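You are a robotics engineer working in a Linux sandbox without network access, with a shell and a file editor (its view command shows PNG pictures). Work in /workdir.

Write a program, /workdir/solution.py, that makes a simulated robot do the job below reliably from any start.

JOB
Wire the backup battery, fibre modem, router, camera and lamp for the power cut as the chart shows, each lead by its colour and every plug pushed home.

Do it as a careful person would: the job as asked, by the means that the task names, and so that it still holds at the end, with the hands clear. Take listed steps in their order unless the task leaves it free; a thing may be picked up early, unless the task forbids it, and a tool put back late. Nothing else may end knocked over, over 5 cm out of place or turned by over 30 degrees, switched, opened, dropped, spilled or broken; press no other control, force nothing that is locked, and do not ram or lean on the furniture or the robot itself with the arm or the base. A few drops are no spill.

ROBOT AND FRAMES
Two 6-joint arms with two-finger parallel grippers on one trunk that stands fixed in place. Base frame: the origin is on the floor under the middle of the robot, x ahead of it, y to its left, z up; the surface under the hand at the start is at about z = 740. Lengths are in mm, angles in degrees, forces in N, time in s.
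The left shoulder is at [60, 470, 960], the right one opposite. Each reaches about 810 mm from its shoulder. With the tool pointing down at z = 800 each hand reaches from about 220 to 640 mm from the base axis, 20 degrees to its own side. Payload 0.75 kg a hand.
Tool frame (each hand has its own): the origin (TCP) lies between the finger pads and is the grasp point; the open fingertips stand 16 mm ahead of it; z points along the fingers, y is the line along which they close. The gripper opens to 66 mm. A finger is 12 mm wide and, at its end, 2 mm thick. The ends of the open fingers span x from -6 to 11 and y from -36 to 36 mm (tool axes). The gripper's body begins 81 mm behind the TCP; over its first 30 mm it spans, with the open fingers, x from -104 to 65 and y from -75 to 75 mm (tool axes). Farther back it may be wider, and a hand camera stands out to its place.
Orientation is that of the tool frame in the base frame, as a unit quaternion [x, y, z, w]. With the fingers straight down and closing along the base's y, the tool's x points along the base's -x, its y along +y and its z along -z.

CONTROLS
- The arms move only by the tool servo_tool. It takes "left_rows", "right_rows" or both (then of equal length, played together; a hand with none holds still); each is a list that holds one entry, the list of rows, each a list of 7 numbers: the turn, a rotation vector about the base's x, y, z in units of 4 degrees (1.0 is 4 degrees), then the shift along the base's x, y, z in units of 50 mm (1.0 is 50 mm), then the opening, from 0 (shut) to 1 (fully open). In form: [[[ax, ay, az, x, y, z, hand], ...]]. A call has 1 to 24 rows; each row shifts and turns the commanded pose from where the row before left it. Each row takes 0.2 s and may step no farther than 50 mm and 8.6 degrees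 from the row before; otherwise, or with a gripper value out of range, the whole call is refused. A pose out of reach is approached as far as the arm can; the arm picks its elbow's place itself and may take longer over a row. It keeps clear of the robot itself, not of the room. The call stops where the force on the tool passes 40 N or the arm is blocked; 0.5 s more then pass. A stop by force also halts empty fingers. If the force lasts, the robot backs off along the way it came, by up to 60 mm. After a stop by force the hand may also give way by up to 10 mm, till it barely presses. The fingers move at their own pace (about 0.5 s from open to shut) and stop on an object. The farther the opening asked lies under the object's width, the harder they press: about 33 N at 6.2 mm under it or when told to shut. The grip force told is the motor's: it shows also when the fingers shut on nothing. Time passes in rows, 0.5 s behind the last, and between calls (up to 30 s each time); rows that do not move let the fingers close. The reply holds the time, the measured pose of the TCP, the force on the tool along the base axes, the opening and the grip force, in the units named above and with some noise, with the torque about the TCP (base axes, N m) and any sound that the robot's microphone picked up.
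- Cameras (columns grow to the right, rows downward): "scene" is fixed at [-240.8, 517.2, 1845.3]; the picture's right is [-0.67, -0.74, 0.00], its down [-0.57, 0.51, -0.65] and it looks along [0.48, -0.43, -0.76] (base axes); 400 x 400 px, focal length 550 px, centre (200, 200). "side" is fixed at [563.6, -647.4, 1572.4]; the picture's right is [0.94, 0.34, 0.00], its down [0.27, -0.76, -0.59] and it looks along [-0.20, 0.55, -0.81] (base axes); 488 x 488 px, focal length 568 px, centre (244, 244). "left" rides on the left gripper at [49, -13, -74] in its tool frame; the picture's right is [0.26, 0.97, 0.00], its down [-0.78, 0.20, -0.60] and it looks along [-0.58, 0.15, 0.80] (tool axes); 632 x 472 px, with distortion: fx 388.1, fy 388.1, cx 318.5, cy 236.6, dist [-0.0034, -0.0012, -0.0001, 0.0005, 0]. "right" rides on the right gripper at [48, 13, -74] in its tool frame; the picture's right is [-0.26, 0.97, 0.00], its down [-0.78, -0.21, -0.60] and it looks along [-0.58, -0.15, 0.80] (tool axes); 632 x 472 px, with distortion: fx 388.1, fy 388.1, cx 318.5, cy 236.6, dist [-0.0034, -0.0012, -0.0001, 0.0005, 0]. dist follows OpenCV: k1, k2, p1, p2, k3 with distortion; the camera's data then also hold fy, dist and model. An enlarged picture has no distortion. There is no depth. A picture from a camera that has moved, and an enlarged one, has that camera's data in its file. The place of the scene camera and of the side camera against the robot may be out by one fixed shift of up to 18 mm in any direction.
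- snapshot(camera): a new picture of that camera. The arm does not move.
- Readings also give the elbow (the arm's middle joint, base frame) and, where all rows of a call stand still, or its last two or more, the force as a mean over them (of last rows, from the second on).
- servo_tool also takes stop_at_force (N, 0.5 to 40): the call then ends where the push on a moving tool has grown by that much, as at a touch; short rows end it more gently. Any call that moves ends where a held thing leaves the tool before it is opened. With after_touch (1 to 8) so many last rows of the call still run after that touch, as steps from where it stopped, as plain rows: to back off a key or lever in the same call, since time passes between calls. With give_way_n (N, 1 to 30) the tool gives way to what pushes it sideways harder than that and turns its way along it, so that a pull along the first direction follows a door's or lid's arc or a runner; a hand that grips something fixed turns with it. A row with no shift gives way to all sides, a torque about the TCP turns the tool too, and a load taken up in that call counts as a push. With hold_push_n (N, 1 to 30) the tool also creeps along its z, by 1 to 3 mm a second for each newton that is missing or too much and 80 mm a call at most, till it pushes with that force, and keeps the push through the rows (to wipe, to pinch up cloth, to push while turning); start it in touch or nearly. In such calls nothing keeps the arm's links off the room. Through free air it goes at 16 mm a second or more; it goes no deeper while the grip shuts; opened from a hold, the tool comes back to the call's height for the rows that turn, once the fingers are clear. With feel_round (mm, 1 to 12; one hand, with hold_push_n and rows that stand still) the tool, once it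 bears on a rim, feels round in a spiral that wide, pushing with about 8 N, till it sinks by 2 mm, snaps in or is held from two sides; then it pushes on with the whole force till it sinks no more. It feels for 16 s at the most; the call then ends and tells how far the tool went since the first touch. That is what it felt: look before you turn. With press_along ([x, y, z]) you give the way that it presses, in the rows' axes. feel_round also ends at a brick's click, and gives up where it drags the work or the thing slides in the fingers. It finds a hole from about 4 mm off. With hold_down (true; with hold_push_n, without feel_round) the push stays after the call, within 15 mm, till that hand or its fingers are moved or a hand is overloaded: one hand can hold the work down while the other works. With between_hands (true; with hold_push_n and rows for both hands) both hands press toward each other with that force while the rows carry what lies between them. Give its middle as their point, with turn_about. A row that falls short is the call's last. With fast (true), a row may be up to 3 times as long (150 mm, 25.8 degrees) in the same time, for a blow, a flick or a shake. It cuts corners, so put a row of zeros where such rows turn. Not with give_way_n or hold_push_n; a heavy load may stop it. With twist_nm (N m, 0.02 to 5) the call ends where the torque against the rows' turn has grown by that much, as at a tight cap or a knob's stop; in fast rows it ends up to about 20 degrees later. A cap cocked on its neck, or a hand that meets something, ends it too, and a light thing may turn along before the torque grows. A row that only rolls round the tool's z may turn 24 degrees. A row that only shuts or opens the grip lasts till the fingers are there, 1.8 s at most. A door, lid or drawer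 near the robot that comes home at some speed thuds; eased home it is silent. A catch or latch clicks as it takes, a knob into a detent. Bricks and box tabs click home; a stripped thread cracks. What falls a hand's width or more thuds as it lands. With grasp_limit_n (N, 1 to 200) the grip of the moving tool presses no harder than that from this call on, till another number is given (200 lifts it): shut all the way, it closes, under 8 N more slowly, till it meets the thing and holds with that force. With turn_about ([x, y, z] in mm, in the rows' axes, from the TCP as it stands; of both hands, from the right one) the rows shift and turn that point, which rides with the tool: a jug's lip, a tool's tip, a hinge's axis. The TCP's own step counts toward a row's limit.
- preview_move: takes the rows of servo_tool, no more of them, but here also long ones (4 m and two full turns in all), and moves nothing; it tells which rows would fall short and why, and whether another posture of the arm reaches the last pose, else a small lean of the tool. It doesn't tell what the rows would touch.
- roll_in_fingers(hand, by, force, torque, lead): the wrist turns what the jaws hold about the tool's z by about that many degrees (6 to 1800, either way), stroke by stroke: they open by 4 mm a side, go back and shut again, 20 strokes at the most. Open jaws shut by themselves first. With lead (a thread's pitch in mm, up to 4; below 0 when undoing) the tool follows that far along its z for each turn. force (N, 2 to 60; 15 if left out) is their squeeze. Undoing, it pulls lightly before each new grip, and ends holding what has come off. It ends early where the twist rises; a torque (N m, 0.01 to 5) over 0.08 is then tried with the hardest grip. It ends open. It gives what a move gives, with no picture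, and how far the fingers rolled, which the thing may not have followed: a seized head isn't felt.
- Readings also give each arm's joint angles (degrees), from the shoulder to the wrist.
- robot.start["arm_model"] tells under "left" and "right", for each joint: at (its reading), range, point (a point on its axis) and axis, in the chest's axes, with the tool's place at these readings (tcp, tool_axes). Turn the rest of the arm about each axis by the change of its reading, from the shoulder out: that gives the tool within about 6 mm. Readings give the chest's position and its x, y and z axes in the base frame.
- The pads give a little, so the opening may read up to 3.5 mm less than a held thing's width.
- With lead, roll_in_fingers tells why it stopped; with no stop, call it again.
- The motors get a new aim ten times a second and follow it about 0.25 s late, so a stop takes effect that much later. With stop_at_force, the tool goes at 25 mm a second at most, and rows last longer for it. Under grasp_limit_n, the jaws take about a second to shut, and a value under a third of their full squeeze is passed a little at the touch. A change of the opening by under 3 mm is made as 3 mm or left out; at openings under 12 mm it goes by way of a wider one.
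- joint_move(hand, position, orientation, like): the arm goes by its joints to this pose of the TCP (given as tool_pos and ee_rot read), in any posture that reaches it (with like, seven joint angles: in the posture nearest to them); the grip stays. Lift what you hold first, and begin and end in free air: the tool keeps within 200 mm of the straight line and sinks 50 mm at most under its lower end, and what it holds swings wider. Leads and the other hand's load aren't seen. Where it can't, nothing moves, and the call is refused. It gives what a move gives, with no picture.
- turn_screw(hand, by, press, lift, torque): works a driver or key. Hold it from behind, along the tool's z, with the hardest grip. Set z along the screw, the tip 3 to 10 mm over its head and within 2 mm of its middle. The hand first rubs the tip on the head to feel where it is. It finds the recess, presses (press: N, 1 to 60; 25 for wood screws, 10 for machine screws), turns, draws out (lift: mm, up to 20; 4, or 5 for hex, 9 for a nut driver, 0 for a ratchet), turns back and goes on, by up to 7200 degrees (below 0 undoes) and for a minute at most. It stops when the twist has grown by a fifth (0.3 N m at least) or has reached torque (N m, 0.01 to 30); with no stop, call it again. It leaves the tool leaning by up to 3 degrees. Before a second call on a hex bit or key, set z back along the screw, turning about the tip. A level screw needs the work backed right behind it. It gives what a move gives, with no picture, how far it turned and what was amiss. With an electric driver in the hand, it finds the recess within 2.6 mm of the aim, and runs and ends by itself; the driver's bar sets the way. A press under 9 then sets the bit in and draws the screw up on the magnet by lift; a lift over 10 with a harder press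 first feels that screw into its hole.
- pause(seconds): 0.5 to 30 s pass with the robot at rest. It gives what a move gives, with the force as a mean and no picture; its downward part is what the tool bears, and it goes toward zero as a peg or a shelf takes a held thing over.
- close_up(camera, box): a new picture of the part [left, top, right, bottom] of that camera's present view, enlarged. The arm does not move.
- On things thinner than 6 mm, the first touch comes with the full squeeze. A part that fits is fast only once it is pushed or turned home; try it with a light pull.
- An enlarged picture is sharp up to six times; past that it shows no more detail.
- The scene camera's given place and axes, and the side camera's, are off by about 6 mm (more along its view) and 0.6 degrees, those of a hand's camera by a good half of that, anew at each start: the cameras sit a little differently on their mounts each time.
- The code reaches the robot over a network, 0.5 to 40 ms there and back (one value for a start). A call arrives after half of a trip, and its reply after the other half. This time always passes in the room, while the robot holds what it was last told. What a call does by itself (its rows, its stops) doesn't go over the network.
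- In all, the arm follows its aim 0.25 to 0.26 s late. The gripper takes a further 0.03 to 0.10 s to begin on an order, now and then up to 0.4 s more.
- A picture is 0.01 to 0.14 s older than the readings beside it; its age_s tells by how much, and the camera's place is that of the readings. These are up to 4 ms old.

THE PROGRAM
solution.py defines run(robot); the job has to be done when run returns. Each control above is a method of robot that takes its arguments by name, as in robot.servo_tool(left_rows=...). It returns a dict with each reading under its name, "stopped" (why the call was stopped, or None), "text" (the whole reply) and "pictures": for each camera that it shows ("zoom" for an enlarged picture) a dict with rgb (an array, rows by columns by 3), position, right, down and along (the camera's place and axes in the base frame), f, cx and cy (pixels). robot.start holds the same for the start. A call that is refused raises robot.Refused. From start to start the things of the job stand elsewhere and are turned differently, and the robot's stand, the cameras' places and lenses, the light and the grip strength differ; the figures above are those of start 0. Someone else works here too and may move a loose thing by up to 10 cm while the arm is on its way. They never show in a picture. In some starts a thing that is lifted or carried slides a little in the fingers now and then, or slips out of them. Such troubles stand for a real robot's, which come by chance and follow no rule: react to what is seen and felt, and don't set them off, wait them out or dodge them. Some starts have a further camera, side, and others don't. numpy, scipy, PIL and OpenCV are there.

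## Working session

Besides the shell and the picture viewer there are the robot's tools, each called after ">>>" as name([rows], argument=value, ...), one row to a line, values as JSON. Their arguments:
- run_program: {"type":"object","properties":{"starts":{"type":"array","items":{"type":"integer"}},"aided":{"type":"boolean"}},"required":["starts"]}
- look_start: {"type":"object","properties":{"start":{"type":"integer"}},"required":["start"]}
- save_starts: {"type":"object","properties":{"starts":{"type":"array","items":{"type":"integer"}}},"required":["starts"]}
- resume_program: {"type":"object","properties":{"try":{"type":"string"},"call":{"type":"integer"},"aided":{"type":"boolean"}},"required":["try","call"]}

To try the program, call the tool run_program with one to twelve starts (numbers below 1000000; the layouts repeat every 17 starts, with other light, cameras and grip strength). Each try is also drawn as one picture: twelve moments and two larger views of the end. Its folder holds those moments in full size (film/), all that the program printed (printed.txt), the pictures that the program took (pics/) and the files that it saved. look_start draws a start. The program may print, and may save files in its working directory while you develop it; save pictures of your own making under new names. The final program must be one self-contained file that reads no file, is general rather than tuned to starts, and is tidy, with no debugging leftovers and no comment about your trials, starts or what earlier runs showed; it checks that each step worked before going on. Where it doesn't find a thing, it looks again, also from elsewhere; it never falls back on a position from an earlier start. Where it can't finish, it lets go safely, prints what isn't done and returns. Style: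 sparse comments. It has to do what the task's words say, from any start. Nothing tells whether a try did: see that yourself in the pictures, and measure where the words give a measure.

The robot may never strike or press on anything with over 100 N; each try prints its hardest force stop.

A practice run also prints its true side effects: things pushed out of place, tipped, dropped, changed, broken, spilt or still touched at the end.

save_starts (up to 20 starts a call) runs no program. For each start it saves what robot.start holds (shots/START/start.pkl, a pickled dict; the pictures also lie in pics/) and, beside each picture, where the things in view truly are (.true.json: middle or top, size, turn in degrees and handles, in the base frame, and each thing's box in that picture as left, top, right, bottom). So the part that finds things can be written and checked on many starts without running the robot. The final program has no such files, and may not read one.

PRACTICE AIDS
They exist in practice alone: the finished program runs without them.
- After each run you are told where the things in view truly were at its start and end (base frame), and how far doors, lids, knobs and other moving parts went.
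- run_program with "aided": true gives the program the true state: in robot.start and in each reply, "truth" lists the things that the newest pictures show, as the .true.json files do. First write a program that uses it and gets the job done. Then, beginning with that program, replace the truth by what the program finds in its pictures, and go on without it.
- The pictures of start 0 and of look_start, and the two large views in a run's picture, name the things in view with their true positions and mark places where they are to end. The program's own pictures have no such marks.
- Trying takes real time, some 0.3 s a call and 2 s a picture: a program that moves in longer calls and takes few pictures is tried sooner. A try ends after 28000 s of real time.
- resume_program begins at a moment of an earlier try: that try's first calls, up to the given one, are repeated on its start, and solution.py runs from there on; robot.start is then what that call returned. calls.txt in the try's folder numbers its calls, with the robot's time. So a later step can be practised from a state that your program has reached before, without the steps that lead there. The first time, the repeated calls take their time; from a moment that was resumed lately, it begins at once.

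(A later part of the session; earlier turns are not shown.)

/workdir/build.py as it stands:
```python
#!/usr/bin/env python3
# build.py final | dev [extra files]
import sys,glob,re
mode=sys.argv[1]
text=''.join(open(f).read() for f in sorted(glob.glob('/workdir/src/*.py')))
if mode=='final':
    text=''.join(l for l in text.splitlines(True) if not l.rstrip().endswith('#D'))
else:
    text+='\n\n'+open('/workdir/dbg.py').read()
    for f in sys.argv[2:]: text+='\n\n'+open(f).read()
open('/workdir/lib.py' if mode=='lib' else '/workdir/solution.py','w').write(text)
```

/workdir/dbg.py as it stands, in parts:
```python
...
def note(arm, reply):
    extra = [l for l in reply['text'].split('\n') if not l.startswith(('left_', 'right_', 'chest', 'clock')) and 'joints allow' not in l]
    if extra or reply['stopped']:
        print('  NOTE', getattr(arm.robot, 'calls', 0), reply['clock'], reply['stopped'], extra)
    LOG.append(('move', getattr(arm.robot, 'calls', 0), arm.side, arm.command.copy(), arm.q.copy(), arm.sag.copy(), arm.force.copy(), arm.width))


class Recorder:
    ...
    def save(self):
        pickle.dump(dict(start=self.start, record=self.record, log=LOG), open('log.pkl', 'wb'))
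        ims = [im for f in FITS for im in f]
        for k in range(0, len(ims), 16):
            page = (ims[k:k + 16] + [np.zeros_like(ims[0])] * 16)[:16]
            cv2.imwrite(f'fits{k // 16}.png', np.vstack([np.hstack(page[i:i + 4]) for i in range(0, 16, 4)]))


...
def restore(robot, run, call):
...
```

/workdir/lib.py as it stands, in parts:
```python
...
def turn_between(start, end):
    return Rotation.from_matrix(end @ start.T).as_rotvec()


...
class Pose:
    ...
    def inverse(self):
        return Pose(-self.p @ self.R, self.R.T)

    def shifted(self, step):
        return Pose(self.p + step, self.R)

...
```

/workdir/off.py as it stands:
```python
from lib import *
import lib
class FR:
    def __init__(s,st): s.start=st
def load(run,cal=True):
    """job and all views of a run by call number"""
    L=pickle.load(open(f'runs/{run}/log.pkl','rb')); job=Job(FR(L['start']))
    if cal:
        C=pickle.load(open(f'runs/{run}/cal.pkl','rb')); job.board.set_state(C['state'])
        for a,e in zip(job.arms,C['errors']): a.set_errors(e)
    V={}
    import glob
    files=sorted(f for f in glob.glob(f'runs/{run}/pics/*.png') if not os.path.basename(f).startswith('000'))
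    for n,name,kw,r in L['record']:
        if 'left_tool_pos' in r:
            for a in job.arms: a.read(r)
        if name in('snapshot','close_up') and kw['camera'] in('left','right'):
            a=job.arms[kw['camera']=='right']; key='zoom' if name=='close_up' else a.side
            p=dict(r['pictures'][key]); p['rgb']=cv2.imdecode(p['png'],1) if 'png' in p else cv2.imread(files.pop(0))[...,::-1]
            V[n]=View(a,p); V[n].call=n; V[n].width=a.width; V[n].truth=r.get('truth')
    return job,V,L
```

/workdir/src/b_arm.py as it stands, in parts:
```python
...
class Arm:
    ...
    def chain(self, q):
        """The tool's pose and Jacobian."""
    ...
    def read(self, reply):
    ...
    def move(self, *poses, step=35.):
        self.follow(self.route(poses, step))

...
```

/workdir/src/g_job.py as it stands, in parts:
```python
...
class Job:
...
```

>>> run_program(starts=[0,1,8], aided=true)

```text
start 0: the program ran to its end; ended at 705 s after 451 calls; force stops 2, the hardest at 40 N; side effects: none; picture: runs/012_start0/film.png
truly, at the start (base frame, mm): yellow lead middle [422.0, 44.0, 743.0]; yellow plug middle [397.0, 228.0, 746.0], turned 7.0 degrees; yellow plug middle [463.0, -135.0, 746.0], turned -160.0 degrees; white lead middle [426.0, -112.0, 743.0]; white plug middle [401.0, 89.0, 745.0], turned 8.0 degrees; white plug middle [454.0, -309.0, 744.0], turned -171.0 degrees; black lead middle [361.0, -13.0, 743.0]; black plug middle [346.0, 189.0, 746.0], turned 4.0 degrees; black plug middle [372.0, -216.0, 746.0], turned -176.0 degrees; green lead middle [321.0, -222.0, 743.0]; green plug middle [322.0, 4.0, 745.0], turned 0.0 degrees; green plug middle [318.0, -447.0, 744.0], turned 180.0 degrees; red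 lead middle [286.0, 9.0, 743.0]; red plug middle [280.0, 257.0, 746.0], turned 1.0 degrees; red plug middle [269.0, -238.0, 746.0], turned 169.0 degrees; blue lead middle [299.0, -136.0, 743.0]
truly, at the end (base frame, mm): yellow lead middle [385.0, 226.0, 764.0]; yellow plug middle [479.0, 298.0, 780.0], turned -90.0 degrees; yellow plug middle [479.0, 161.0, 780.0], turned -89.0 degrees; white lead middle [376.0, -191.0, 753.0]; white plug middle [469.0, -95.0, 745.0], turned -89.0 degrees; white plug middle [477.0, -283.0, 779.0], turned -90.0 degrees; black lead middle [359.0, -13.0, 743.0]; black plug middle [347.0, 189.0, 746.0], turned 4.0 degrees; black plug middle [368.0, -216.0, 746.0], turned -176.0 degrees; green lead middle [321.0, -222.0, 743.0]; green plug middle [322.0, 4.0, 745.0], turned 0.0 degrees; green plug middle [318.0, -447.0, 744.0], turned 180.0 degrees; red lead middle [286.0, 9.0, 743.0]; red plug middle [280.0, 257.0, 746.0], turned 1.0 degrees; red plug middle [269.0, -238.0, 746.0], turned 169.0 degrees; blue lead middle [299.0, -136.0, 743.0]

start 1: the program ran to its end; ended at 666 s after 410 calls; force stops 0; side effects: none; picture: runs/012_start1/film.png
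truly, at the start (base frame, mm): yellow lead middle [426.0, 21.0, 743.0]; yellow plug middle [397.0, 203.0, 746.0], turned 9.0 degrees; yellow plug middle [454.0, -162.0, 746.0], turned -171.0 degrees; white lead middle [375.0, -182.0, 743.0]; white plug middle [379.0, 20.0, 745.0], turned -1.0 degrees; white plug middle [370.0, -382.0, 744.0], turned 179.0 degrees; black lead middle [333.0, -37.0, 743.0]; black plug middle [308.0, 165.0, 746.0], turned 7.0 degrees; black plug middle [355.0, -239.0, 746.0], turned -173.0 degrees; green lead middle [325.0, -175.0, 743.0]; green plug middle [341.0, 50.0, 745.0], turned -8.0 degrees; green plug middle [319.0, -399.0, 744.0], turned 179.0 degrees; red lead middle [381.0, 77.0, 743.0]; red plug middle [349.0, 323.0, 746.0], turned 7.0 degrees; red plug middle [411.0, -170.0, 746.0], turned -173.0 degrees; blue lead middle [288.0, 14.0, 743.0]
truly, at the end (base frame, mm): yellow lead middle [386.0, 227.0, 761.0]; yellow plug middle [479.0, 298.0, 780.0], turned -91.0 degrees; yellow plug middle [479.0, 161.0, 780.0], turned -89.0 degrees; white lead middle [380.0, -196.0, 760.0]; white plug middle [477.0, -108.0, 780.0], turned -90.0 degrees; white plug middle [477.0, -283.0, 780.0], turned -90.0 degrees; black lead middle [333.0, -37.0, 743.0]; black plug middle [307.0, 164.0, 746.0], turned 7.0 degrees; black plug middle [356.0, -239.0, 746.0], turned -173.0 degrees; green lead middle [325.0, -175.0, 743.0]; green plug middle [341.0, 51.0, 745.0], turned -8.0 degrees; green plug middle [319.0, -399.0, 744.0], turned 179.0 degrees; red lead middle [370.0, 114.0, 761.0]; red plug middle [477.0, 252.0, 780.0], turned -90.0 degrees; red plug middle [477.0, -16.0, 779.0], turned -89.0 degrees; blue lead middle [288.0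, 14.0, 743.0]

start 8: the program ran to its end; ended at 675 s after 434 calls; force stops 0; side effects: none; picture: runs/012_start8/film.png
truly, at the start (base frame, mm): yellow lead middle [427.0, 127.0, 743.0]; yellow plug middle [428.0, 312.0, 746.0], turned -1.0 degrees; yellow plug middle [424.0, -58.0, 746.0], turned 179.0 degrees; white lead middle [403.0, -219.0, 744.0]; white plug middle [394.0, -17.0, 745.0], turned 1.0 degrees; white plug middle [415.0, -419.0, 744.0], turned -176.0 degrees; black lead middle [367.0, -3.0, 744.0]; black plug middle [324.0, 195.0, 746.0], turned 6.0 degrees; black plug middle [418.0, -199.0, 746.0], turned -169.0 degrees; green lead middle [295.0, -200.0, 743.0]; green plug middle [317.0, 25.0, 745.0], turned -6.0 degrees; green plug middle [273.0, -424.0, 744.0], turned 174.0 degrees; red lead middle [337.0, -40.0, 743.0]; red plug middle [380.0, 204.0, 746.0], turned -8.0 degrees; red plug middle [304.0, -286.0, 746.0], turned 170.0 degrees; blue lead middle [262.0, 33.0, 743.0]
truly, at the end (base frame, mm): yellow lead middle [387.0, 228.0, 762.0]; yellow plug middle [479.0, 298.0, 780.0], turned -91.0 degrees; yellow plug middle [479.0, 161.0, 780.0], turned -89.0 degrees; white lead middle [380.0, -196.0, 760.0]; white plug middle [477.0, -108.0, 780.0], turned -90.0 degrees; white plug middle [477.0, -283.0, 780.0], turned -90.0 degrees; black lead middle [380.0, 25.0, 761.0]; black plug middle [477.0, 115.0, 780.0], turned -91.0 degrees; black plug middle [478.0, -62.0, 780.0], turned -90.0 degrees; green lead middle [295.0, -201.0, 743.0]; green plug middle [315.0, 25.0, 745.0], turned -6.0 degrees; green plug middle [272.0, -424.0, 744.0], turned 174.0 degrees; red lead middle [361.0, 52.0, 752.0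]; red plug middle [392.0, 265.0, 746.0], turned -20.0 degrees; red plug middle [474.0, -16.0, 780.0], turned -90.0 degrees; blue lead middle [262.0, 33.0, 743.0]
```

```bash
cd /workdir; grep -v -e option -e '^find' -e CHECKP runs/012_start0/dbg.txt | awk '/push/{n++; if(n%3!=1 && prev!~/NOTE/){prev=$0; next}} !/push/{n=0} {print; prev=$0}' | cut -c1-170 | head -150
```

```text
rms 0.1881967009334696 62 [488.39 -41.49 739.08   0.26  -0.06   0.01   0.03  -0.05   0.     0.  ]
rms 0.2111523629477172 130 [488.52 -42.34 739.09   0.29  -0.01  -0.07  -0.    -0.06  -0.08   0.2 ]
   fit 81 yellow network 0.85 [-1.36 -1.16  0.75 -1.24 -0.46  0.58]
PLAN 81 Socket(device='FIBRE', label='LAN', y=23, kind='network', colour='yellow') 2 left (12, 25, 0, 0.7, 0, 6) None
   fit 83 yellow network 0.80 [ 0.33  0.16 -0.89 -0.33 -1.35 -0.45]
   at grasp [ 0.62  0.23 -0.56] [-4.2  5.8  2.9]
   grip 12.9 14 [ 0.87  0.53 -0.68] [-5.19  5.73  2.65]
   plug at [-94.12 281.51   6.22] in hand [-9.62 -0.   19.02]
   fit 90 yellow network 0.82 [-0.62  0.09  0.16  0.51 -0.86 -1.1 ]
   fit 93 yellow network 0.99 [-0.88  0.01  0.33  0.02 -0.82 -0.6 ]
   socket [ 0.    0.02 -0.29] 12.9
   settled 1.311989309940787
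   push 0 [-19.31   2.35  -1.48] [0.21 0.55 0.38] [-4.27  1.84  0.59] 12.9
   push 3 [-13.01   2.93   0.86] [0.34 0.24 0.4 ] [-8.62  1.75  3.76] 12.9
   push 8 [-12.69   2.71  -1.18] [0.4  0.48 0.26] [-15.25   1.34   7.46] 12.9
   push 14 [-12.65   2.85  -1.61] [0.55 0.39 0.31] [-19.84   0.55   6.68] 12.9
   push 20 [-12.63   2.91  -1.82] [0.56 0.6  0.19] [-29.24   2.3    4.72] 12.9
   push 26 [-12.48   2.76  -2.06] [0.65 0.48 0.13] [-32.82  -0.11   5.33] 12.9
   push 32 [-12.35   2.87  -2.3 ] [ 0.78  0.42 -0.1 ] [-35.75  -2.29   6.4 ] 12.9
  NOTE 120 223.1 stopped in row 3 (left hand): the force on the tool passed its limit at 40 N (the readings are from after the stop); the commanded pose is now the measur
TROUBLE 120 the left arm was held up: stopped in row 3 (left hand): the force on the tool passed its limit at 40 N (the readings are from after the stop); the commanded p
  NOTE 121 224.4 None ['stops so far: 1, the hardest at 40 N']
  NOTE 122 225.7 None ['stops so far: 1, the hardest at 40 N']
time 217.97811913490295
  NOTE 123 230.0 None ['stops so far: 1, the hardest at 40 N']
  NOTE 125 232.6 None ['stops so far: 1, the hardest at 40 N']
  NOTE 127 235.2 None ['stops so far: 1, the hardest at 40 N']
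  NOTE 129 236.9 None ['stops so far: 1, the hardest at 40 N']
  NOTE 130 238.9 None ['stops so far: 1, the hardest at 40 N']
  NOTE 132 241.5 None ['stops so far: 1, the hardest at 40 N']
  NOTE 134 244.1 None ['stops so far: 1, the hardest at 40 N']
  NOTE 136 246.7 None ['stops so far: 1, the hardest at 40 N']
  NOTE 138 253.8 None ['stops so far: 1, the hardest at 40 N']
  NOTE 139 259.1 None ['stops so far: 1, the hardest at 40 N']
   fit 140 yellow network 0.89 [-1.57 -0.39  1.08 -1.2  -0.74  1.89]
PLAN 140 Socket(device='ROUTER', label='WAN', y=46, kind='network', colour='yellow') 19 left (12, 25, 0, 0.7, 0, 3) None
  NOTE 141 262.8 None ['stops so far: 1, the hardest at 40 N']
   fit 142 yellow network 0.84 [ 0.33  0.18 -0.7  -0.03 -2.22 -0.81]
  NOTE 143 264.1 None ['stops so far: 1, the hardest at 40 N']
  NOTE 144 265.2 None ['stops so far: 1, the hardest at 40 N']
  NOTE 145 266.4 None ['stops so far: 1, the hardest at 40 N']
  NOTE 146 267.5 None ['stops so far: 1, the hardest at 40 N']
  NOTE 147 268.6 None ['stops so far: 1, the hardest at 40 N']
   at grasp [-2.86  1.12 -1.7 ] [ 2.4 -4.5  6.2]
  NOTE 148 270.0 None ['stops so far: 1, the hardest at 40 N']
   grip 12.9 14 [-2.75  0.24 -1.55] [ 0.62 -2.07  5.54]
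   plug at [-60.82  30.64   6.97] in hand [-5.96 -0.   20.13]
   fit 149 yellow network 0.84 [ 0.58 -0.05  0.39  0.47  0.99 -1.58]
  NOTE 150 271.8 None ['stops so far: 1, the hardest at 40 N']
  NOTE 151 276.4 None ['stops so far: 1, the hardest at 40 N']
   fit 152 yellow network 0.99 [ 0.54  0.02  0.4   0.85  1.18 -1.52]
   socket [-0.    0.01 -0.21] 12.9
  NOTE 153 277.9 None ['stops so far: 1, the hardest at 40 N']
  NOTE 154 279.0 None ['stops so far: 1, the hardest at 40 N']
  NOTE 155 280.2 None ['stops so far: 1, the hardest at 40 N']
  NOTE 156 281.3 None ['stops so far: 1, the hardest at 40 N']
  NOTE 157 282.4 None ['stops so far: 1, the hardest at 40 N']
  NOTE 158 283.6 None ['stops so far: 1, the hardest at 40 N']
  NOTE 159 284.7 None ['stops so far: 1, the hardest at 40 N']
   settled 2.7870542104808815
  NOTE 160 286.0 None ['stops so far: 1, the hardest at 40 N']
   push 0 [-14.25  -1.42   0.47] [-0.45 -0.06 -0.24] [-2.96  2.04  2.13] 12.9
  NOTE 161 287.4 None ['stops so far: 1, the hardest at 40 N']
   push 1 [-12.83   0.48  -0.16] [-0.3   0.19 -0.33] [-6.05  4.45  1.7 ] 12.9
  NOTE 162 288.7 None ['stops so far: 1, the hardest at 40 N']
   push 2 [-11.13  -0.12   0.64] [-0.03 -0.03 -0.3 ] [-8.58  5.53  2.65] 12.9
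  NOTE 163 290.0 None ['stops so far: 1, the hardest at 40 N']
   push 3 [-10.38  -0.31   0.48] [-0.06  0.1  -0.42] [-11.4    5.85   3.92] 12.9
  NOTE 164 291.3 None ['stops so far: 1, the hardest at 40 N']
   push 4 [-8.09 -0.37  0.59] [ 0.01 -0.31 -0.74] [-9.04  3.62  3.98] 12.9
  NOTE 165 292.7 None ['stops so far: 1, the hardest at 40 N']
   push 6 [-6.28 -0.33  0.42] [-0.01 -0.04 -0.59] [-14.64   6.02   4.49] 12.9
  NOTE 166 294.0 None ['stops so far: 1, the hardest at 40 N']
   push 8 [-5.9  -0.28  0.38] [ 0.09  0.07 -0.59] [-17.49   6.55   5.16] 12.9
  NOTE 167 295.3 None ['stops so far: 1, the hardest at 40 N']
   push 10 [-5.71 -0.25  0.69] [ 0.04  0.15 -0.51] [-19.91   6.15   5.65] 12.9
  NOTE 168 296.7 None ['stops so far: 1, the hardest at 40 N']
   push 12 [-4.28 -0.59  0.3 ] [ 0.15 -0.15 -0.81] [-19.68   5.05   5.74] 12.9
  NOTE 169 298.0 None ['stops so far: 1, the hardest at 40 N']
   push 14 [-4.11 -0.42  0.15] [ 0.13 -0.05 -0.71] [-24.54   5.69   5.6 ] 12.9
  NOTE 170 299.3 None ['stops so far: 1, the hardest at 40 N']
   push 16 [-4.04 -0.5   0.18] [ 0.26  0.09 -0.89] [-27.93   7.22   6.35] 12.9
  NOTE 171 300.6 None ['heard: snap', 'stops so far: 1, the hardest at 40 N']
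   push 18 [-0.42 -0.16  0.45] [ 0.07 -0.32 -0.81] [-23.12   2.92   2.01] 12.9
  NOTE 172 302.0 None ['stops so far: 1, the hardest at 40 N']
  NOTE 173 304.1 None ['stops so far: 1, the hardest at 40 N']
  NOTE 174 305.5 None ['stops so far: 1, the hardest at 40 N']
  NOTE 175 308.8 None ['stops so far: 1, the hardest at 40 N']
   fit 176 yellow network 0.86 [ 0.32 -0.11  0.1  -0.49 -0.14  0.46]
   gap -0.31634518294827335
time 304.1596486568451
  NOTE 177 310.8 None ['stops so far: 1, the hardest at 40 N']
  NOTE 179 313.3 None ['stops so far: 1, the hardest at 40 N']
  NOTE 181 315.9 None ['stops so far: 1, the hardest at 40 N']
  NOTE 183 317.6 None ['stops so far: 1, the hardest at 40 N']
  NOTE 184 319.4 None ['stops so far: 1, the hardest at 40 N']
  NOTE 186 321.9 None ['stops so far: 1, the hardest at 40 N']
  NOTE 188 324.4 None ['stops so far: 1, the hardest at 40 N']
  NOTE 190 327.0 None ['stops so far: 1, the hardest at 40 N']
  NOTE 192 333.6 None ['stops so far: 1, the hardest at 40 N']
  NOTE 193 336.7 None ['stops so far: 1, the hardest at 40 N']
   fit 194 yellow network 0.87 [ 0.71 -0.38  1.01 -0.98 -0.39  1.21]
PLAN 194 Socket(device='FIBRE', label='LAN', y=23, kind='network', colour='yellow') 8 left (16, 20, 0, 0.7, 0, 6) None
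  NOTE 195 340.8 None ['stops so far: 1, the hardest at 40 N']
   fit 196 yellow network 0.84 [ 0.38  0.19 -1.01 -0.42 -1.23 -0.39]
  NOTE 197 342.1 None ['stops so far: 1, the hardest at 40 N']
  NOTE 198 343.3 None ['stops so far: 1, the hardest at 40 N']
  NOTE 199 344.4 None ['stops so far: 1, the hardest at 40 N']
  NOTE 200 345.5 None ['stops so far: 1, the hardest at 40 N']
  NOTE 201 346.7 None ['stops so far: 1, the hardest at 40 N']
   at grasp [ 0.16 -0.36  0.2 ] [ 0.5 -0.6  2.8]
  NOTE 202 348.0 None ['stops so far: 1, the hardest at 40 N']
   grip 12.9 14 [ 0.41 -0.22  0.29] [ 0.64 -0.72  2.87]
   plug at [-13.41 371.97   6.33] in hand [-13.22   0.    18.  ]
   fit 203 yellow network 0.99 [-1.19  0.04 -0.02  0.53 -0.94 -0.4 ]
  NOTE 204 349.9 None ['stops so far: 1, the hardest at 40 N']
  NOTE 205 351.2 None ['stops so far: 1, the hardest at 40 N']
   fit 206 yellow network 0.99 [-1.15  0.04 -0.01  0.38 -0.84 -0.41]
   socket [ 0.   -0.05 -0.24] 12.9
  NOTE 207 352.6 None ['stops so far: 1, the hardest at 40 N']
  NOTE 208 353.8 None ['stops so far: 1, the hardest at 40 N']
  NOTE 209 354.9 None ['stops so far: 1, the hardest at 40 N']
  NOTE 210 356.0 None ['stops so far: 1, the hardest at 40 N']
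  NOTE 211 357.1 None ['stops so far: 1, the hardest at 40 N']
  NOTE 212 358.3 None ['stops so far: 1, the hardest at 40 N']
  NOTE 213 359.4 None ['stops so far: 1, the hardest at 40 N']
   settled 1.3945535135721454
  NOTE 214 360.7 None ['stops so far: 1, the hardest at 40 N']
   push 0 [-16.26   2.16   0.88] [ 0.23  0.03 -0.12] [-4.46  2.16  2.4 ] 12.9
  NOTE 215 362.1 None ['stops so far: 1, the hardest at 40 N']
   push 1 [-13.28   2.79   1.07] [-0.03  0.06  0.41] [-7.61  2.66  2.26] 12.9
  NOTE 216 363.4 None ['stops so far: 1, the hardest at 40 N']
   push 2 [-13.13   2.73  -0.52] [0.22 0.6  0.26] [-12.22   3.36   4.46] 12.9
  NOTE 217 364.7 None ['stops so far: 1, the hardest at 40 N']
   push 3 [-13.16   2.72  -0.58] [0.24 0.71 0.37] [-12.75   3.01   3.22] 12.9
  NOTE 218 366.1 None ['stops so far: 1, the hardest at 40 N']
   push 4 [-13.06   2.76  -0.57] [0.36 0.51 0.62] [-6.66  0.12  4.14] 12.9
  NOTE 219 367.4 None ['stops so far: 1, the hardest at 40 N']
   push 6 [-13.11   2.71  -0.74] [0.29 0.63 0.39] [-12.12   0.98   2.5 ] 12.9
  NOTE 220 368.7 None ['stops so far: 1, the hardest at 40 N']
   push 8 [-13.02   2.78  -0.74] [0.24 0.65 0.49] [-12.97  -0.44   2.85] 12.9
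  NOTE 221 370.1 None ['stops so far: 1, the hardest at 40 N']
   push 10 [-12.87   2.85  -0.85] [0.34 0.51 0.71] [-15.57   0.67   5.73] 12.9
  NOTE 222 371.4 None ['stops so far: 1, the hardest at 40 N']
   push 12 [-12.93   2.81  -1.01] [0.34 0.62 0.48] [-22.23   2.78   4.63] 12.9
  NOTE 223 372.7 None ['stops so far: 1, the hardest at 40 N']
   push 14 [-12.83   2.85  -1.01] [0.24 0.62 0.59] [-21.51   1.26   5.3 ] 12.9
  NOTE 224 374.0 None ['stops so far: 1, the hardest at 40 N']
   push 16 [-12.72   2.81  -1.22] [0.4  0.62 0.26] [-21.28  -0.35   6.15] 12.9
  NOTE 225 375.4 None ['stops so far: 1, the hardest at 40 N']
```

```bash
cd /workdir && sed -i "s/'chest', 'clock'))/'chest', 'clock', 'stops so far'))/" dbg.py && cat > sm.py <<'E'
import sys,re
for run in sys.argv[1:]:
    print('==',run); push=[]; out=''
    def flush():
        global push
        if push:
            f=lambda l:[float(x) for x in re.findall(r'-?\d+\.?\d*',l)]
            P=[f(l) for l in push]; print('      push n=%d first(%.1f %.1f %.1f) last f=%d (%.1f %.1f %.1f) F=%.0f'%(len(P),*P[0][1:4],P[-1][0],*P[-1][1:4],P[-1][7]), 'x:',' '.join('%.0f'%p[1] for p in P)); push=[]
    for l in open(f'runs/{run}/dbg.txt'):
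        if 'push' in l[:9]: push.append(l); continue
        if 'NOTE' in l:
            if 'heard' in l: out+=' '+re.search(r'heard[^\']*',l).group(0)
            continue
        if l.startswith(('PLAN','TROUBLE','Trace','time')) or 'gap' in l[:8]: 
            if out: print('     ',out); out=''
            flush()
        if l.startswith('PLAN'): print(re.sub(r"Socket\(device='(\w+)', label='([\w ]+)'.*colour='(\w+)'\)",r'\1 \2 \3',l.strip()))
        elif l.startswith('TROUBLE'): print(l[:110].strip())
        elif 'fit' in l[:7]: out+=' '+l.split()[4]
        elif l.strip().startswith(('settled','grip')): out+=' '+l.split()[0]+' %.1f'%float(l.split()[1])
        elif l.strip().startswith('socket'): out+=' '+re.sub(r'\s+',' ',l.strip())
        elif 'gap' in l[:8]: print('      gap',l.split()[1][:5])
E
python3 sm.py 012_start1 012_start8; python3 sm.py 012_start0 | tail -22
```

```text
== 012_start1
       0.81
PLAN 87 FIBRE LAN yellow 2 left (12, 25, 0, 0.7, 0, 6) None
       0.82 grip 12.9 0.86 0.93 socket [-0. -0.2 -0.02] 12.9 settled 0.8 heard: snap 0.79
      push n=11 first(-17.1 -1.5 -0.8) last f=16 (-1.5 0.2 -0.4) F=-21 x: -17 -15 -12 -12 -12 -11 -11 -11 -11 -6 -1
      gap 0.513
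       0.82
PLAN 141 ROUTER WAN yellow 18 left (12, 25, 0, 0.7, 0, 3) None
       0.78 grip 12.9 0.44 0.99 socket None 12.9 settled 0.6 heard: snap 0.73
      push n=11 first(-16.0 -1.3 0.0) last f=16 (-1.2 -1.1 1.3) F=-23 x: -16 -13 -11 -8 -7 -7 -7 -6 -6 -5 -1
      gap -0.55
       0.87
PLAN 194 FIBRE 9V red 2 left (12, 25, 0, 0.7, 0, 6) None
       0.86 grip 10.6 1.00 0.92 socket [ 0. 0.03 -0.21] 10.6 settled 0.8 heard: snap 0.84
      push n=13 first(-12.5 -1.8 0.9) last f=20 (0.5 -0.8 1.0) F=-30 x: -13 -9 -7 -6 -6 -5 -4 -4 -4 -3 -3 -1 1
      gap -1.05
       0.86
PLAN 247 BACKUP 9V red 5 right (12, 25, 0, 0.7, 0, 6) None
       0.78 grip 10.6 1.00 1.00 socket [-0. -0.07 -0.52] 10.6 settled 2.6 heard: snap
      push n=11 first(-11.4 -0.4 1.5) last f=16 (-3.7 1.4 1.1) F=-25 x: -11 -10 -8 -8 -8 -7 -7 -6 -6 -5 -4
TROUBLE 277 the right arm was held up: stopped in row 4 (right hand): the arm was blocked; the commanded pose
       0.81
PLAN 297 CAMERA 5V white 2 right (12, 25, 0, 0.7, 0, 6) None
       0.77 grip 12.0 0.71 0.88 socket [0. 0.1 0.41] 12.0 settled 1.0 heard: snap 0.58
      push n=11 first(-8.4 0.8 2.1) last f=16 (-0.3 0.1 0.6) F=-24 x: -8 -7 -6 -6 -6 -6 -5 -5 -4 -4 -0
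      gap 0.390
       0.60
PLAN 350 BACKUP USB A white 27 right (12, 25, 0, 0.7, 0, 6) None
       0.22
TROUBLE 352 the white plug is not where it was
       0.67
PLAN 373 BACKUP USB A white 35 right (16, 30, 0, 0.7, 0, 6) None
       0.56 grip 15.9 1.00 1.00 socket [ 0. -0.31 -0.24] 15.9 settled 2.7 heard: snap 0.79
      push n=12 first(-14.6 -0.2 -1.4) last f=18 (-0.8 0.9 0.6) F=-26 x: -15 -12 -10 -8 -8 -8 -7 -6 -6 -6 -3 -1
      gap -0.51
== 012_start8
       0.56
PLAN 82 FIBRE LAN yellow 6 left (12, 25, 0, 0.7, 0, 6) None
       0.53 grip 12.9 0.56 0.97 socket [ 0. 0.01 -0.1 ] 12.9 settled 1.3 heard: snap 0.79
      push n=18 first(-16.5 -0.2 -0.0) last f=30 (-0.1 0.2 0.7) F=-34 x: -16 -14 -11 -10 -10 -7 -6 -6 -5 -5 -5 -4 -4 -4 -4 -4 -4 -0
      gap -0.56
       0.77
PLAN 141 ROUTER WAN yellow 9 left (12, 25, 0, 0.7, 0, 3) None
       0.76 grip 12.8 0.39 1.00 socket None 12.8 settled 0.8 heard: snap 0.82
      push n=10 first(-16.5 -2.4 1.8) last f=14 (-1.0 0.1 0.4) F=-19 x: -16 -13 -11 -10 -7 -6 -5 -4 -4 -1
      gap -0.20
       0.63
PLAN 193 ROUTER 12V black 2 left (12, 25, 0, 0.7, 0, 6) None
       0.66 grip 10.7 0.55 1.00 socket [-0. -0.01 -0.17] 10.7 settled 1.1 heard: snap 0.68
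      push n=14 first(-13.8 0.5 -0.6) last f=22 (1.5 0.3 0.3) F=-33 x: -14 -10 -8 -6 -6 -5 -5 -4 -3 -3 -2 -2 0 1
      gap -0.45
       0.58
PLAN 246 BACKUP 12V black 10 right (12, 25, 10, 0.7, 0, 3) None
       0.55 grip 10.7 0.81 1.00 socket [-0. 0.27 -0.45] 10.7 settled 1.5 heard: snap 0.98
      push n=10 first(-13.0 0.2 0.4) last f=14 (0.8 -0.2 0.3) F=-20 x: -13 -9 -8 -6 -6 -5 -4 -3 -3 1
      gap -1.12
       0.69
PLAN 298 CAMERA 5V white 2 right (12, 25, 0, 0.7, 0, 6) None
       0.76 grip 11.9 0.88 0.88 socket [ 0. 0.04 -0.47] 11.9 settled 1.9 heard: snap 0.63
      push n=10 first(-10.1 -0.2 0.8) last f=14 (0.0 0.3 1.3) F=-24 x: -10 -6 -5 -5 -5 -4 -4 -3 -2 0
      gap 0.056
       0.80
PLAN 351 BACKUP USB A white 3 right (12, 25, 0, 0.7, 0, 6) None
       0.67 grip 15.8 0.81 1.00 socket None 15.8 settled 1.2 heard: snap 0.79
      push n=11 first(-10.4 0.6 1.4) last f=16 (-1.1 0.5 0.9) F=-23 x: -10 -10 -9 -9 -8 -8 -8 -6 -6 -4 -1
      gap -0.35
       0.86
PLAN 403 BACKUP 9V red 3 right (12, 25, 0, 0.7, 0, 6) None
       0.82 grip 10.5 1.00 0.98 socket [ 0. -0.11 -0.2 ] 10.5 settled 4.2
      push n=11 first(-9.9 0.9 0.8) last f=16 (-3.2 0.3 -0.3) F=-28 x: -10 -8 -7 -7 -7 -6 -5 -5 -4 -4 -3
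TROUBLE 432 the right arm was held up: stopped in row 4 (right hand): the arm was blocked; the commanded pose
      push n=18 first(-16.3 2.2 0.9) last f=30 (-12.4 2.8 -1.5) F=-37 x: -16 -13 -13 -13 -13 -13 -13 -13 -13 -13 -13 -13 -13 -13 -13 -13 -12 -12
TROUBLE 232 the left arm was held up: stopped in row 4 (left hand): the force on the tool passed its limit at
       0.87
PLAN 252 FIBRE LAN yellow 16 left (9, 30, 10, 0.7, 0, 6) None
       0.82 grip 12.9 1.00 1.00 socket [-0. 0.12 -0.21] 12.9 settled 1.0 heard: snap 0.84
      push n=11 first(-17.2 0.9 -0.8) last f=16 (-0.5 0.4 0.0) F=-16 x: -17 -15 -12 -10 -8 -6 -5 -4 -4 -2 -0
      gap 0.140
       0.89
PLAN 304 BACKUP USB A white 8 right (12, 35, 0, 0.7, 0, 6) None
       0.92 grip 15.9 1.00 1.00 socket None 15.9 settled 1.7
      push n=14 first(-11.8 0.0 -0.3) last f=22 (-9.1 -1.0 -2.5) F=-36 x: -12 -10 -10 -10 -10 -10 -10 -10 -9 -9 -9 -9 -9 -9
TROUBLE 339 the right arm was held up: stopped in row 3 (right hand): the arm was blocked; the commanded pose
       0.88
PLAN 359 CAMERA 5V white 14 right (16, 25, 20, 0.7, 0, 6) None
       0.79 grip 12.2 0.48 0.31 socket [-0. 0.19 0.09] 12.2 settled 1.1 heard: snap 0.73
      push n=14 first(-9.2 0.4 0.0) last f=22 (0.8 -0.1 -0.2) F=-25 x: -9 -8 -7 -7 -7 -6 -5 -5 -5 -5 -4 -4 -4 1
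      gap 0.248
       1.00
PLAN 415 BACKUP USB A white 11 right (16, 25, -10, 0.7, 0, 6) None
       0.95 grip 16.3 0.62 0.69 socket [-0. -0.03 -0.11] 15.9 settled 0.9
      push n=14 first(-12.3 1.3 -0.2) last f=22 (-8.5 2.5 -0.2) F=-32 x: -12 -10 -10 -10 -10 -10 -10 -10 -10 -9 -9 -9 -9 -9
TROUBLE 449 the right arm was held up: stopped in row 3 (right hand): the arm was blocked; the commanded pose
```

```bash
cd /workdir && cat > t14.py <<'E'
from off import *
for run in ('012_start0','012_start1','012_start8'):
    L=pickle.load(open(f'runs/{run}/log.pkl','rb')); job=Job(FR(L['start'])); R={n:r for n,_,_,r in L['record']}
    mv=[l for l in L['log'] if l[0]=='move']; big=[]
    for k,l in enumerate(mv):
        a=job.arms[l[2]=='right']; A,B=a.chain(l[3])[0],a.chain(l[4])[0]; d=np.linalg.norm(A.p-B.p)
        if R[l[1]]['stopped']:
            p=mv[k-1]; A,B=a.chain(p[3])[0],a.chain(p[4])[0]
            print(run,l[1],R[l[1]]['stopped'][30:60],'prev gap',(A.p-B.p),np.degrees(p[3]-p[4]),'now',a.chain(l[3])[0].p-B.p,np.degrees(l[3]-p[4]),l[6])
        elif d>17: big.append((l[1],round(d),round(np.degrees(abs(l[3]-l[4])).max(),1)))
    print(big)
L=pickle.load(open(f'runs/012_start0/log.pkl','rb')); mv={l[1]:l for l in L['log'] if l[0]=='move'}
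for r in (range(94,103),range(153,161)):
  for n in r:
    l=mv[n]; ref=mv[r[-2]][4]; print(n,'cmd',np.degrees(l[3]-ref),'q',np.degrees(l[4]-ref),'sag',np.degrees(l[5]))
E
python3 t14.py; grep -A3 -B1 blocked runs/012_start1/dbg.txt | head -5 | cut -c1-420
```

```text
012_start0 120 the force on the tool passed i prev gap [43.37 22.54 22.4 ] [-5.   -0.25 -3.84 -2.43 -1.24  0.58] now [45.69 24.24 23.94] [-5.31 -0.32 -4.01 -2.57 -1.33  0.57] [-1.   0.1  1.8]
012_start0 232 the force on the tool passed i prev gap [42.87 22.08 23.55] [-4.71 -0.71 -3.1  -2.83 -2.32  0.59] now [45.33 23.81 25.15] [-5.02 -0.78 -3.27 -2.98 -2.46  0.59] [-38.46  -0.66   5.34]
012_start0 339  the arm was blocked; the comm prev gap [ 56.04 -48.18  17.36] [-7.33 -0.31 -2.03 -3.38  0.49  1.26] now [ 60.44 -52.99  18.68] [-7.98 -0.34 -2.15 -3.64  0.49  1.24] [-1.3  0.   0.9]
012_start0 449  the arm was blocked; the comm prev gap [ 55.98 -51.27  13.01] [-7.4  -0.49 -0.84 -3.73 -1.35  0.51] now [ 60.9  -56.16  14.4 ] [-8.07 -0.51 -1.01 -4.01 -1.4   0.46] [-2.  -1.7 -0.1]
[(108, 19, np.float64(2.0)), (109, 22, np.float64(2.2)), (110, 25, np.float64(2.3)), (111, 28, np.float64(2.5)), (112, 31, np.float64(2.8)), (113, 35, np.float64(3.1)), (114, 38, np.float64(3.5)), (115, 41, np.float64(3.8)), (116, 44, np.float64(4.1)), (117, 47, np.float64(4.3)), (118, 50, np.float64(4.7)), (119, 54, np.float64(5.0)), (150, 20, np.float64(2.8)), (166, 23, np.float64(2.3)), (167, 28, np.float64(2.8)), (168, 33, np.float64(3.4)), (169, 39, np.float64(4.0)), (170, 45, np.float64(4.5)), (171, 48, np.float64(4.8)), (221, 20, np.float64(1.7)), (222, 23, np.float64(2.0)), (223, 27, np.float64(2.2)), (224, 30, np.float64(2.6)), (225, 33, np.float64(2.9)), (226, 37, np.float64(3.2)), (227, 40, np.float64(3.4)), (228, 43, np.float64(3.8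)), (229, 47, np.float64(4.0)), (230, 50, np.float64(4.4)), (231, 54, np.float64(4.7)), (280, 17, np.float64(1.7)), (281, 19, np.float64(1.8)), (282, 23, np.float64(2.2)), (314, 26, np.float64(3.1)), (329, 18, np.float64(1.4)), (330, 24, np.float64(2.1)), (331, 30, np.float64(2.8)), (332, 37, np.float64(3.4)), (333, 43, np.float64(4.1)), (334, 50, np.float64(4.7)), (335, 56, np.float64(5.4)), (336, 63, np.float64(6.0)), (337, 69, np.float64(6.7)), (338, 76, np.float64(7.3)), (386, 19, np.float64(2.7)), (387, 22, np.float64(2.8)), (388, 25, np.float64(3.1)), (389, 28, np.float64(3.3)), (390, 32, np.float64(3.3)), (391, 35, np.float64(4.0)), (392, 34, np.float64(3.4)), (425, 19, np.float64(2.6)), (440, 23, np.float64(2.2)), (441, 29, np.float64(2.8)), (442, 36, np.float64(3.5)), (443, 43, np.float64(4.1)), (444, 50, np.float64(4.8)), (445, 57, np.float64(5.4)), (446, 64, np.float64(6.1)), (447, 70, np.float64(6.8)), (448, 77, np.float64(7.4))]
012_start1 277  the arm was blocked; the comm prev gap [ 62.89 -46.86  15.59] [-6.65  0.47 -3.07 -2.41  0.9  -0.05] now [ 71.44 -53.9   17.12] [-7.6   0.66 -3.62 -2.68  0.98 -0.3 ] [-24.52  -4.52   1.62]
[(43, 18, np.float64(1.2)), (114, 17, np.float64(2.0)), (115, 20, np.float64(2.1)), (116, 23, np.float64(2.3)), (117, 22, np.float64(2.1)), (118, 26, np.float64(2.4)), (151, 18, np.float64(2.9)), (165, 17, np.float64(1.7)), (166, 23, np.float64(2.2)), (167, 29, np.float64(2.8)), (168, 34, np.float64(3.4)), (169, 39, np.float64(3.9)), (170, 46, np.float64(4.5)), (171, 48, np.float64(4.8)), (219, 20, np.float64(2.0)), (220, 24, np.float64(2.4)), (221, 28, np.float64(2.7)), (222, 31, np.float64(3.1)), (223, 35, np.float64(3.4)), (224, 38, np.float64(3.8)), (225, 42, np.float64(4.2)), (262, 19, np.float64(2.5)), (264, 20, np.float64(2.7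)), (265, 19, np.float64(2.7)), (269, 18, np.float64(2.4)), (270, 23, np.float64(2.5)), (271, 32, np.float64(2.6)), (272, 42, np.float64(3.4)), (273, 51, np.float64(4.2)), (274, 61, np.float64(5.0)), (275, 71, np.float64(5.8)), (276, 80, np.float64(6.7)), (322, 19, np.float64(2.5)), (323, 22, np.float64(3.0)), (324, 25, np.float64(3.0)), (325, 29, np.float64(3.2)), (326, 29, np.float64(3.0)), (398, 17, np.float64(1.7)), (399, 24, np.float64(2.4)), (400, 30, np.float64(3.1)), (401, 37, np.float64(3.7)), (402, 44, np.float64(4.5)), (403, 51, np.float64(5.1)), (404, 56, np.float64(5.5)), (405, 63, np.float64(6.2))]
012_start8 432  the arm was blocked; the comm prev gap [ 64.52 -44.89  15.04] [-6.79  0.67 -3.47 -2.06  0.41 -0.63] now [ 71.71 -51.7   16.47] [-7.63  0.67 -3.64 -2.41  0.36 -0.67] [-30.01 -10.07   3.93]
[(45, 19, np.float64(1.5)), (107, 19, np.float64(2.4)), (108, 23, np.float64(2.8)), (109, 26, np.float64(2.7)), (110, 29, np.float64(2.9)), (111, 32, np.float64(3.5)), (112, 35, np.float64(3.3)), (113, 39, np.float64(3.5)), (114, 42, np.float64(3.6)), (115, 46, np.float64(3.8)), (116, 49, np.float64(3.9)), (117, 52, np.float64(4.2)), (118, 53, np.float64(4.3)), (151, 22, np.float64(2.6)), (158, 18, np.float64(2.2)), (166, 22, np.float64(2.3)), (167, 28, np.float64(2.5)), (168, 34, np.float64(3.0)), (169, 40, np.float64(3.6)), (170, 42, np.float64(3.9)), (209, 19, np.float64(2.1)), (215, 18, np.float64(2.5)), (216, 24, np.float64(2.5)), (217, 31, np.float64(2.7)), (218, 37, np.float64(3.3)), (219, 44, np.float64(4.0)), (220, 50, np.float64(4.7)), (221, 57, np.float64(5.3)), (222, 64, np.float64(5.9)), (223, 69, np.float64(6.4)), (224, 77, np.float64(7.1)), (265, 17, np.float64(2.5)), (269, 17, np.float64(2.4)), (270, 22, np.float64(2.5)), (271, 29, np.float64(2.7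)), (272, 37, np.float64(3.3)), (273, 46, np.float64(4.1)), (274, 54, np.float64(4.8)), (275, 59, np.float64(5.2)), (323, 17, np.float64(2.4)), (324, 21, np.float64(2.8)), (325, 23, np.float64(2.8)), (326, 27, np.float64(3.1)), (327, 29, np.float64(2.9)), (360, 19, np.float64(3.1)), (374, 19, np.float64(2.6)), (375, 25, np.float64(2.6)), (376, 32, np.float64(3.0)), (377, 38, np.float64(3.7)), (378, 45, np.float64(4.4)), (379, 51, np.float64(4.9)), (380, 57, np.float64(5.4)), (424, 18, np.float64(3.0)), (425, 23, np.float64(3.1)), (426, 32, np.float64(3.0)), (427, 41, np.float64(3.5)), (428, 51, np.float64(4.3)), (429, 60, np.float64(5.1)), (430, 70, np.float64(6.0)), (431, 80, np.float64(6.8))]
94 cmd [ 1.65 -0.55  2.16 -4.39 -0.53  5.78] q [ 1.7  -1.65  3.09 -3.3  -0.77  4.63] sag [ 0.24  0.82 -1.05  0.26  0.67 -0.04]
95 cmd [ 0.12  1.03 -0.92 -2.01  0.3   1.91] q [ 0.28  0.05  0.09 -1.31 -0.    1.23] sag [ 0.2   0.55 -0.53 -1.24  0.67  1.45]
96 cmd [ 0.01 -0.2  -0.99 -1.63 -0.31  1.43] q [ 0.29  0.05  0.   -2.37 -0.79  1.64] sag [ 0.09  0.43 -0.6  -0.86  0.22  0.98]
97 cmd [ 0.01 -0.2  -0.98 -1.63  0.19  1.43] q [ 0.19 -0.09  0.   -2.04 -0.24  1.68] sag [ 0.09  0.43 -0.59 -0.86  0.56  0.98]
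98 cmd [-0.   -0.19 -0.97 -0.51 -0.18  1.43] q [ 0.07 -0.14  0.03 -0.68 -0.73  1.04] sag [ 0.07  0.44 -0.59  0.26  0.35  0.98]
99 cmd [ 0.6   0.98 -0.99 -1.06  0.25  1.15] q [ 0.22 -0.13  0.03 -1.39 -0.4   1.31] sag [ 0.17  0.5  -0.59  0.02  0.62  0.69]
100 cmd [ 0.05  0.98 -1.   -0.29  0.04  1.15] q [ 0.13  0.03 -0.02  0.2  -0.58  0.52] sag [ 0.13  0.5  -0.59  0.48  0.57  0.69]
101 cmd [ 0.01  0.99 -1.21 -1.18  0.39  1.06] q [0. 0. 0. 0. 0. 0.] sag [ 0.17  0.4  -0.59 -0.64  0.7   0.93]
102 cmd [-0.12  0.92 -1.21 -1.34  0.32  1.18] q [-0.19  0.01 -0.12 -0.18 -0.01 -0.5 ] sag [ 0.17  0.4  -0.59 -0.64  0.7   0.93]
153 cmd [ 1.75 -1.73  3.37 -1.77 -1.16  3.7 ] q [ 1.42 -2.13  4.35 -2.69 -1.74  4.17] sag [ 0.37 -0.59 -0.07  0.45 -0.01  0.15]
154 cmd [ 0.2   0.38 -0.43  1.1   0.18 -0.38] q [ 0.2   0.2   0.2  -0.01 -0.2   0.68] sag [ 0.58 -0.15 -0.58  1.07  0.66 -0.17]
155 cmd [-0.12 -0.94  0.73  0.69 -0.32 -0.97] q [-0.19  0.18  0.43  0.29 -0.49 -0.21] sag [ 0.26 -0.37 -0.22  0.96  0.31 -0.76]
156 cmd [ 0.44 -0.94  0.84  0.69 -0.39 -0.06] q [-0.04  0.19  0.41  0.33 -0.29 -0.29] sag [ 0.32 -0.37 -0.11  0.96  0.24 -0.46]
157 cmd [-0.15 -0.94  0.84  0.69 -0.39 -0.06] q [-0.22  0.18  0.48  0.74 -0.5  -0.26] sag [ 0.23 -0.37 -0.11  0.96  0.24 -0.46]
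158 cmd [ 0.45 -0.94  0.91  0.69 -0.45 -0.06] q [-0.04  0.07  0.93  0.36 -0.72 -0.02] sag [ 0.32 -0.37 -0.04  0.96  0.19 -0.46]
159 cmd [-0.14 -1.03 -0.26  0.21 -0.12  0.05] q [0. 0. 0. 0. 0. 0.] sag [ 0.24 -0.46 -0.42  0.48  0.36 -0.34]
160 cmd [-0.44  0.36 -0.33  0.75 -0.56 -1.22] q [-0.52  0.22 -0.01  0.45 -0.97 -0.84] sag [ 0.24 -0.48  0.14  0.36 -0.2  -0.34]
   push 16 [-3.66  1.41  1.1 ] [-0.36 -0.4   0.56] [-25.42  -8.32   2.63] 10.6
  NOTE 277 461.1 stopped in row 4 (right hand): the arm was blocked; the commanded pose is now the measured one ['heard: snap', 'stops so far: 1', 'stopped in row 4 (right hand): the arm was blocked; the commanded pose is now the measured one']
TROUBLE 277 the right arm was held up: stopped in row 4 (right hand): the arm was blocked; the commanded pose is now the measured one
  NOTE 278 462.4 None ['stops so far: 1']
  NOTE 279 463.8 None ['stops so far: 1']
```

```bash
cd /workdir && ls runs/012_start0/ck* runs/012_start8/ck* | xargs -n1 basename | tr '\n' ' '; cat > exp/r4.py <<'E'
def run(robot):
    import traceback
    robot = Recorder(robot); sys.stdout = open('dbg.txt', 'w', buffering=1)
    try:
        job, m = restore(robot, '012_start0', 93); a = m['arm']
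        home = m['mouth'] @ m['in_hand'].inverse(); P = home.shifted([-40, 0, 0]); a.move(P); a.move(P)
        T0 = a.chain(a.q)[0]; q0 = a.q.copy(); print(np.degrees(q0))
        def raw(rows, **kw):
            r = robot.servo_tool(left_rows=[[[0, 0, 0, *[float(x) / 50 for x in d], 0] for d in rows]], **kw); a.read(r); T = a.chain(a.q)[0]
            return np.r_[T.p - T0.p, np.degrees(turn_between(T0.R, T.R)), np.degrees(a.q - q0)]
        Z = (0, 0, 0)
        for name, f, kw in (('zero', lambda s: [Z, Z], {}), ('.001', lambda s: [(s * .001, 0, 0), Z], {}), ('.1', lambda s: [(s * .1, 0, 0), Z], {}), ('1', lambda s: [(s, 0, 0), Z], {}),
                        ('1 stop', lambda s: [(s, 0, 0), Z], dict(stop_at_force=20)), ('.1x8', lambda s: [(s * .1, 0, 0)] * 8, {}), ('5', lambda s: [(s * 5, 0, 0), Z], {}), ('1 nozero', lambda s: [(s, 0, 0)], {})):
            X = np.array([raw(f((-1) ** k), **kw) for k in range(12)])
            print(name, 'sd', np.sqrt((X[0::2].var(0) + X[1::2].var(0)) / 2), '\n   y', X[:, 1], '\n   z', X[:, 2], '\n   q3', X[:, 9])
    except Exception:
        print(traceback.format_exc())
    finally:
        robot.save(); sys.stdout.flush()
E
./build.py dev exp/r4.py; sed -n '93p' runs/012_start0/calls.txt
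```

```text
ck137.pkl ck152.pkl ck191.pkl ck206.pkl ck249.pkl ck264.pkl ck302.pkl ck317.pkl ck356.pkl ck371.pkl ck412.pkl ck427.pkl ck79.pkl ck93.pkl ck138.pkl ck153.pkl ck190.pkl ck203.pkl ck244.pkl ck258.pkl ck295.pkl ck310.pkl ck347.pkl ck362.pkl ck400.pkl ck413.pkl ck80.pkl ck93.pkl 93 188.4 s close_up
```

>>> resume_program(try="012_start0", call=93)

```text
start 0: the program ran to its end; ended at 292 s after 98 calls; force stops 0; side effects: wj yellow lead a is still touched; picture: runs/013_start0/film.png
truly, at the start (base frame, mm): yellow lead middle [422.0, 44.0, 743.0]; yellow plug middle [397.0, 228.0, 746.0], turned 7.0 degrees; yellow plug middle [463.0, -135.0, 746.0], turned -160.0 degrees; white lead middle [426.0, -112.0, 743.0]; white plug middle [401.0, 89.0, 745.0], turned 8.0 degrees; white plug middle [454.0, -309.0, 744.0], turned -171.0 degrees; black lead middle [361.0, -13.0, 743.0]; black plug middle [346.0, 189.0, 746.0], turned 4.0 degrees; black plug middle [372.0, -216.0, 746.0], turned -176.0 degrees; green lead middle [321.0, -222.0, 743.0]; green plug middle [322.0, 4.0, 745.0], turned 0.0 degrees; green plug middle [318.0, -447.0, 744.0], turned 180.0 degrees; red lead middle [286.0, 9.0, 743.0]; red plug middle [280.0, 257.0, 746.0], turned 1.0 degrees; red plug middle [269.0, -238.0, 746.0], turned 169.0 degrees; blue lead middle [299.0, -136.0, 743.0]
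truly, at the end (base frame, mm): yellow lead middle [379.0, 168.0, 755.0]; yellow plug middle [439.0, 297.0, 782.0], turned -89.0 degrees; yellow plug middle [425.0, -3.0, 746.0], turned -152.0 degrees; white lead middle [426.0, -112.0, 743.0]; white plug middle [401.0, 89.0, 745.0], turned 7.0 degrees; white plug middle [454.0, -309.0, 744.0], turned -171.0 degrees; black lead middle [361.0, -13.0, 743.0]; black plug middle [346.0, 189.0, 746.0], turned 4.0 degrees; black plug middle [372.0, -216.0, 746.0], turned -176.0 degrees; green lead middle [321.0, -222.0, 743.0]; green plug middle [322.0, 4.0, 745.0], turned 0.0 degrees; green plug middle [318.0, -447.0, 744.0], turned 180.0 degrees; red lead middle [286.0, 9.0, 743.0]; red plug middle [280.0, 257.0, 746.0], turned 1.0 degrees; red plug middle [269.0, -238.0, 746.0], turned 169.0 degrees; blue lead middle [299.0, -136.0, 743.0]
```

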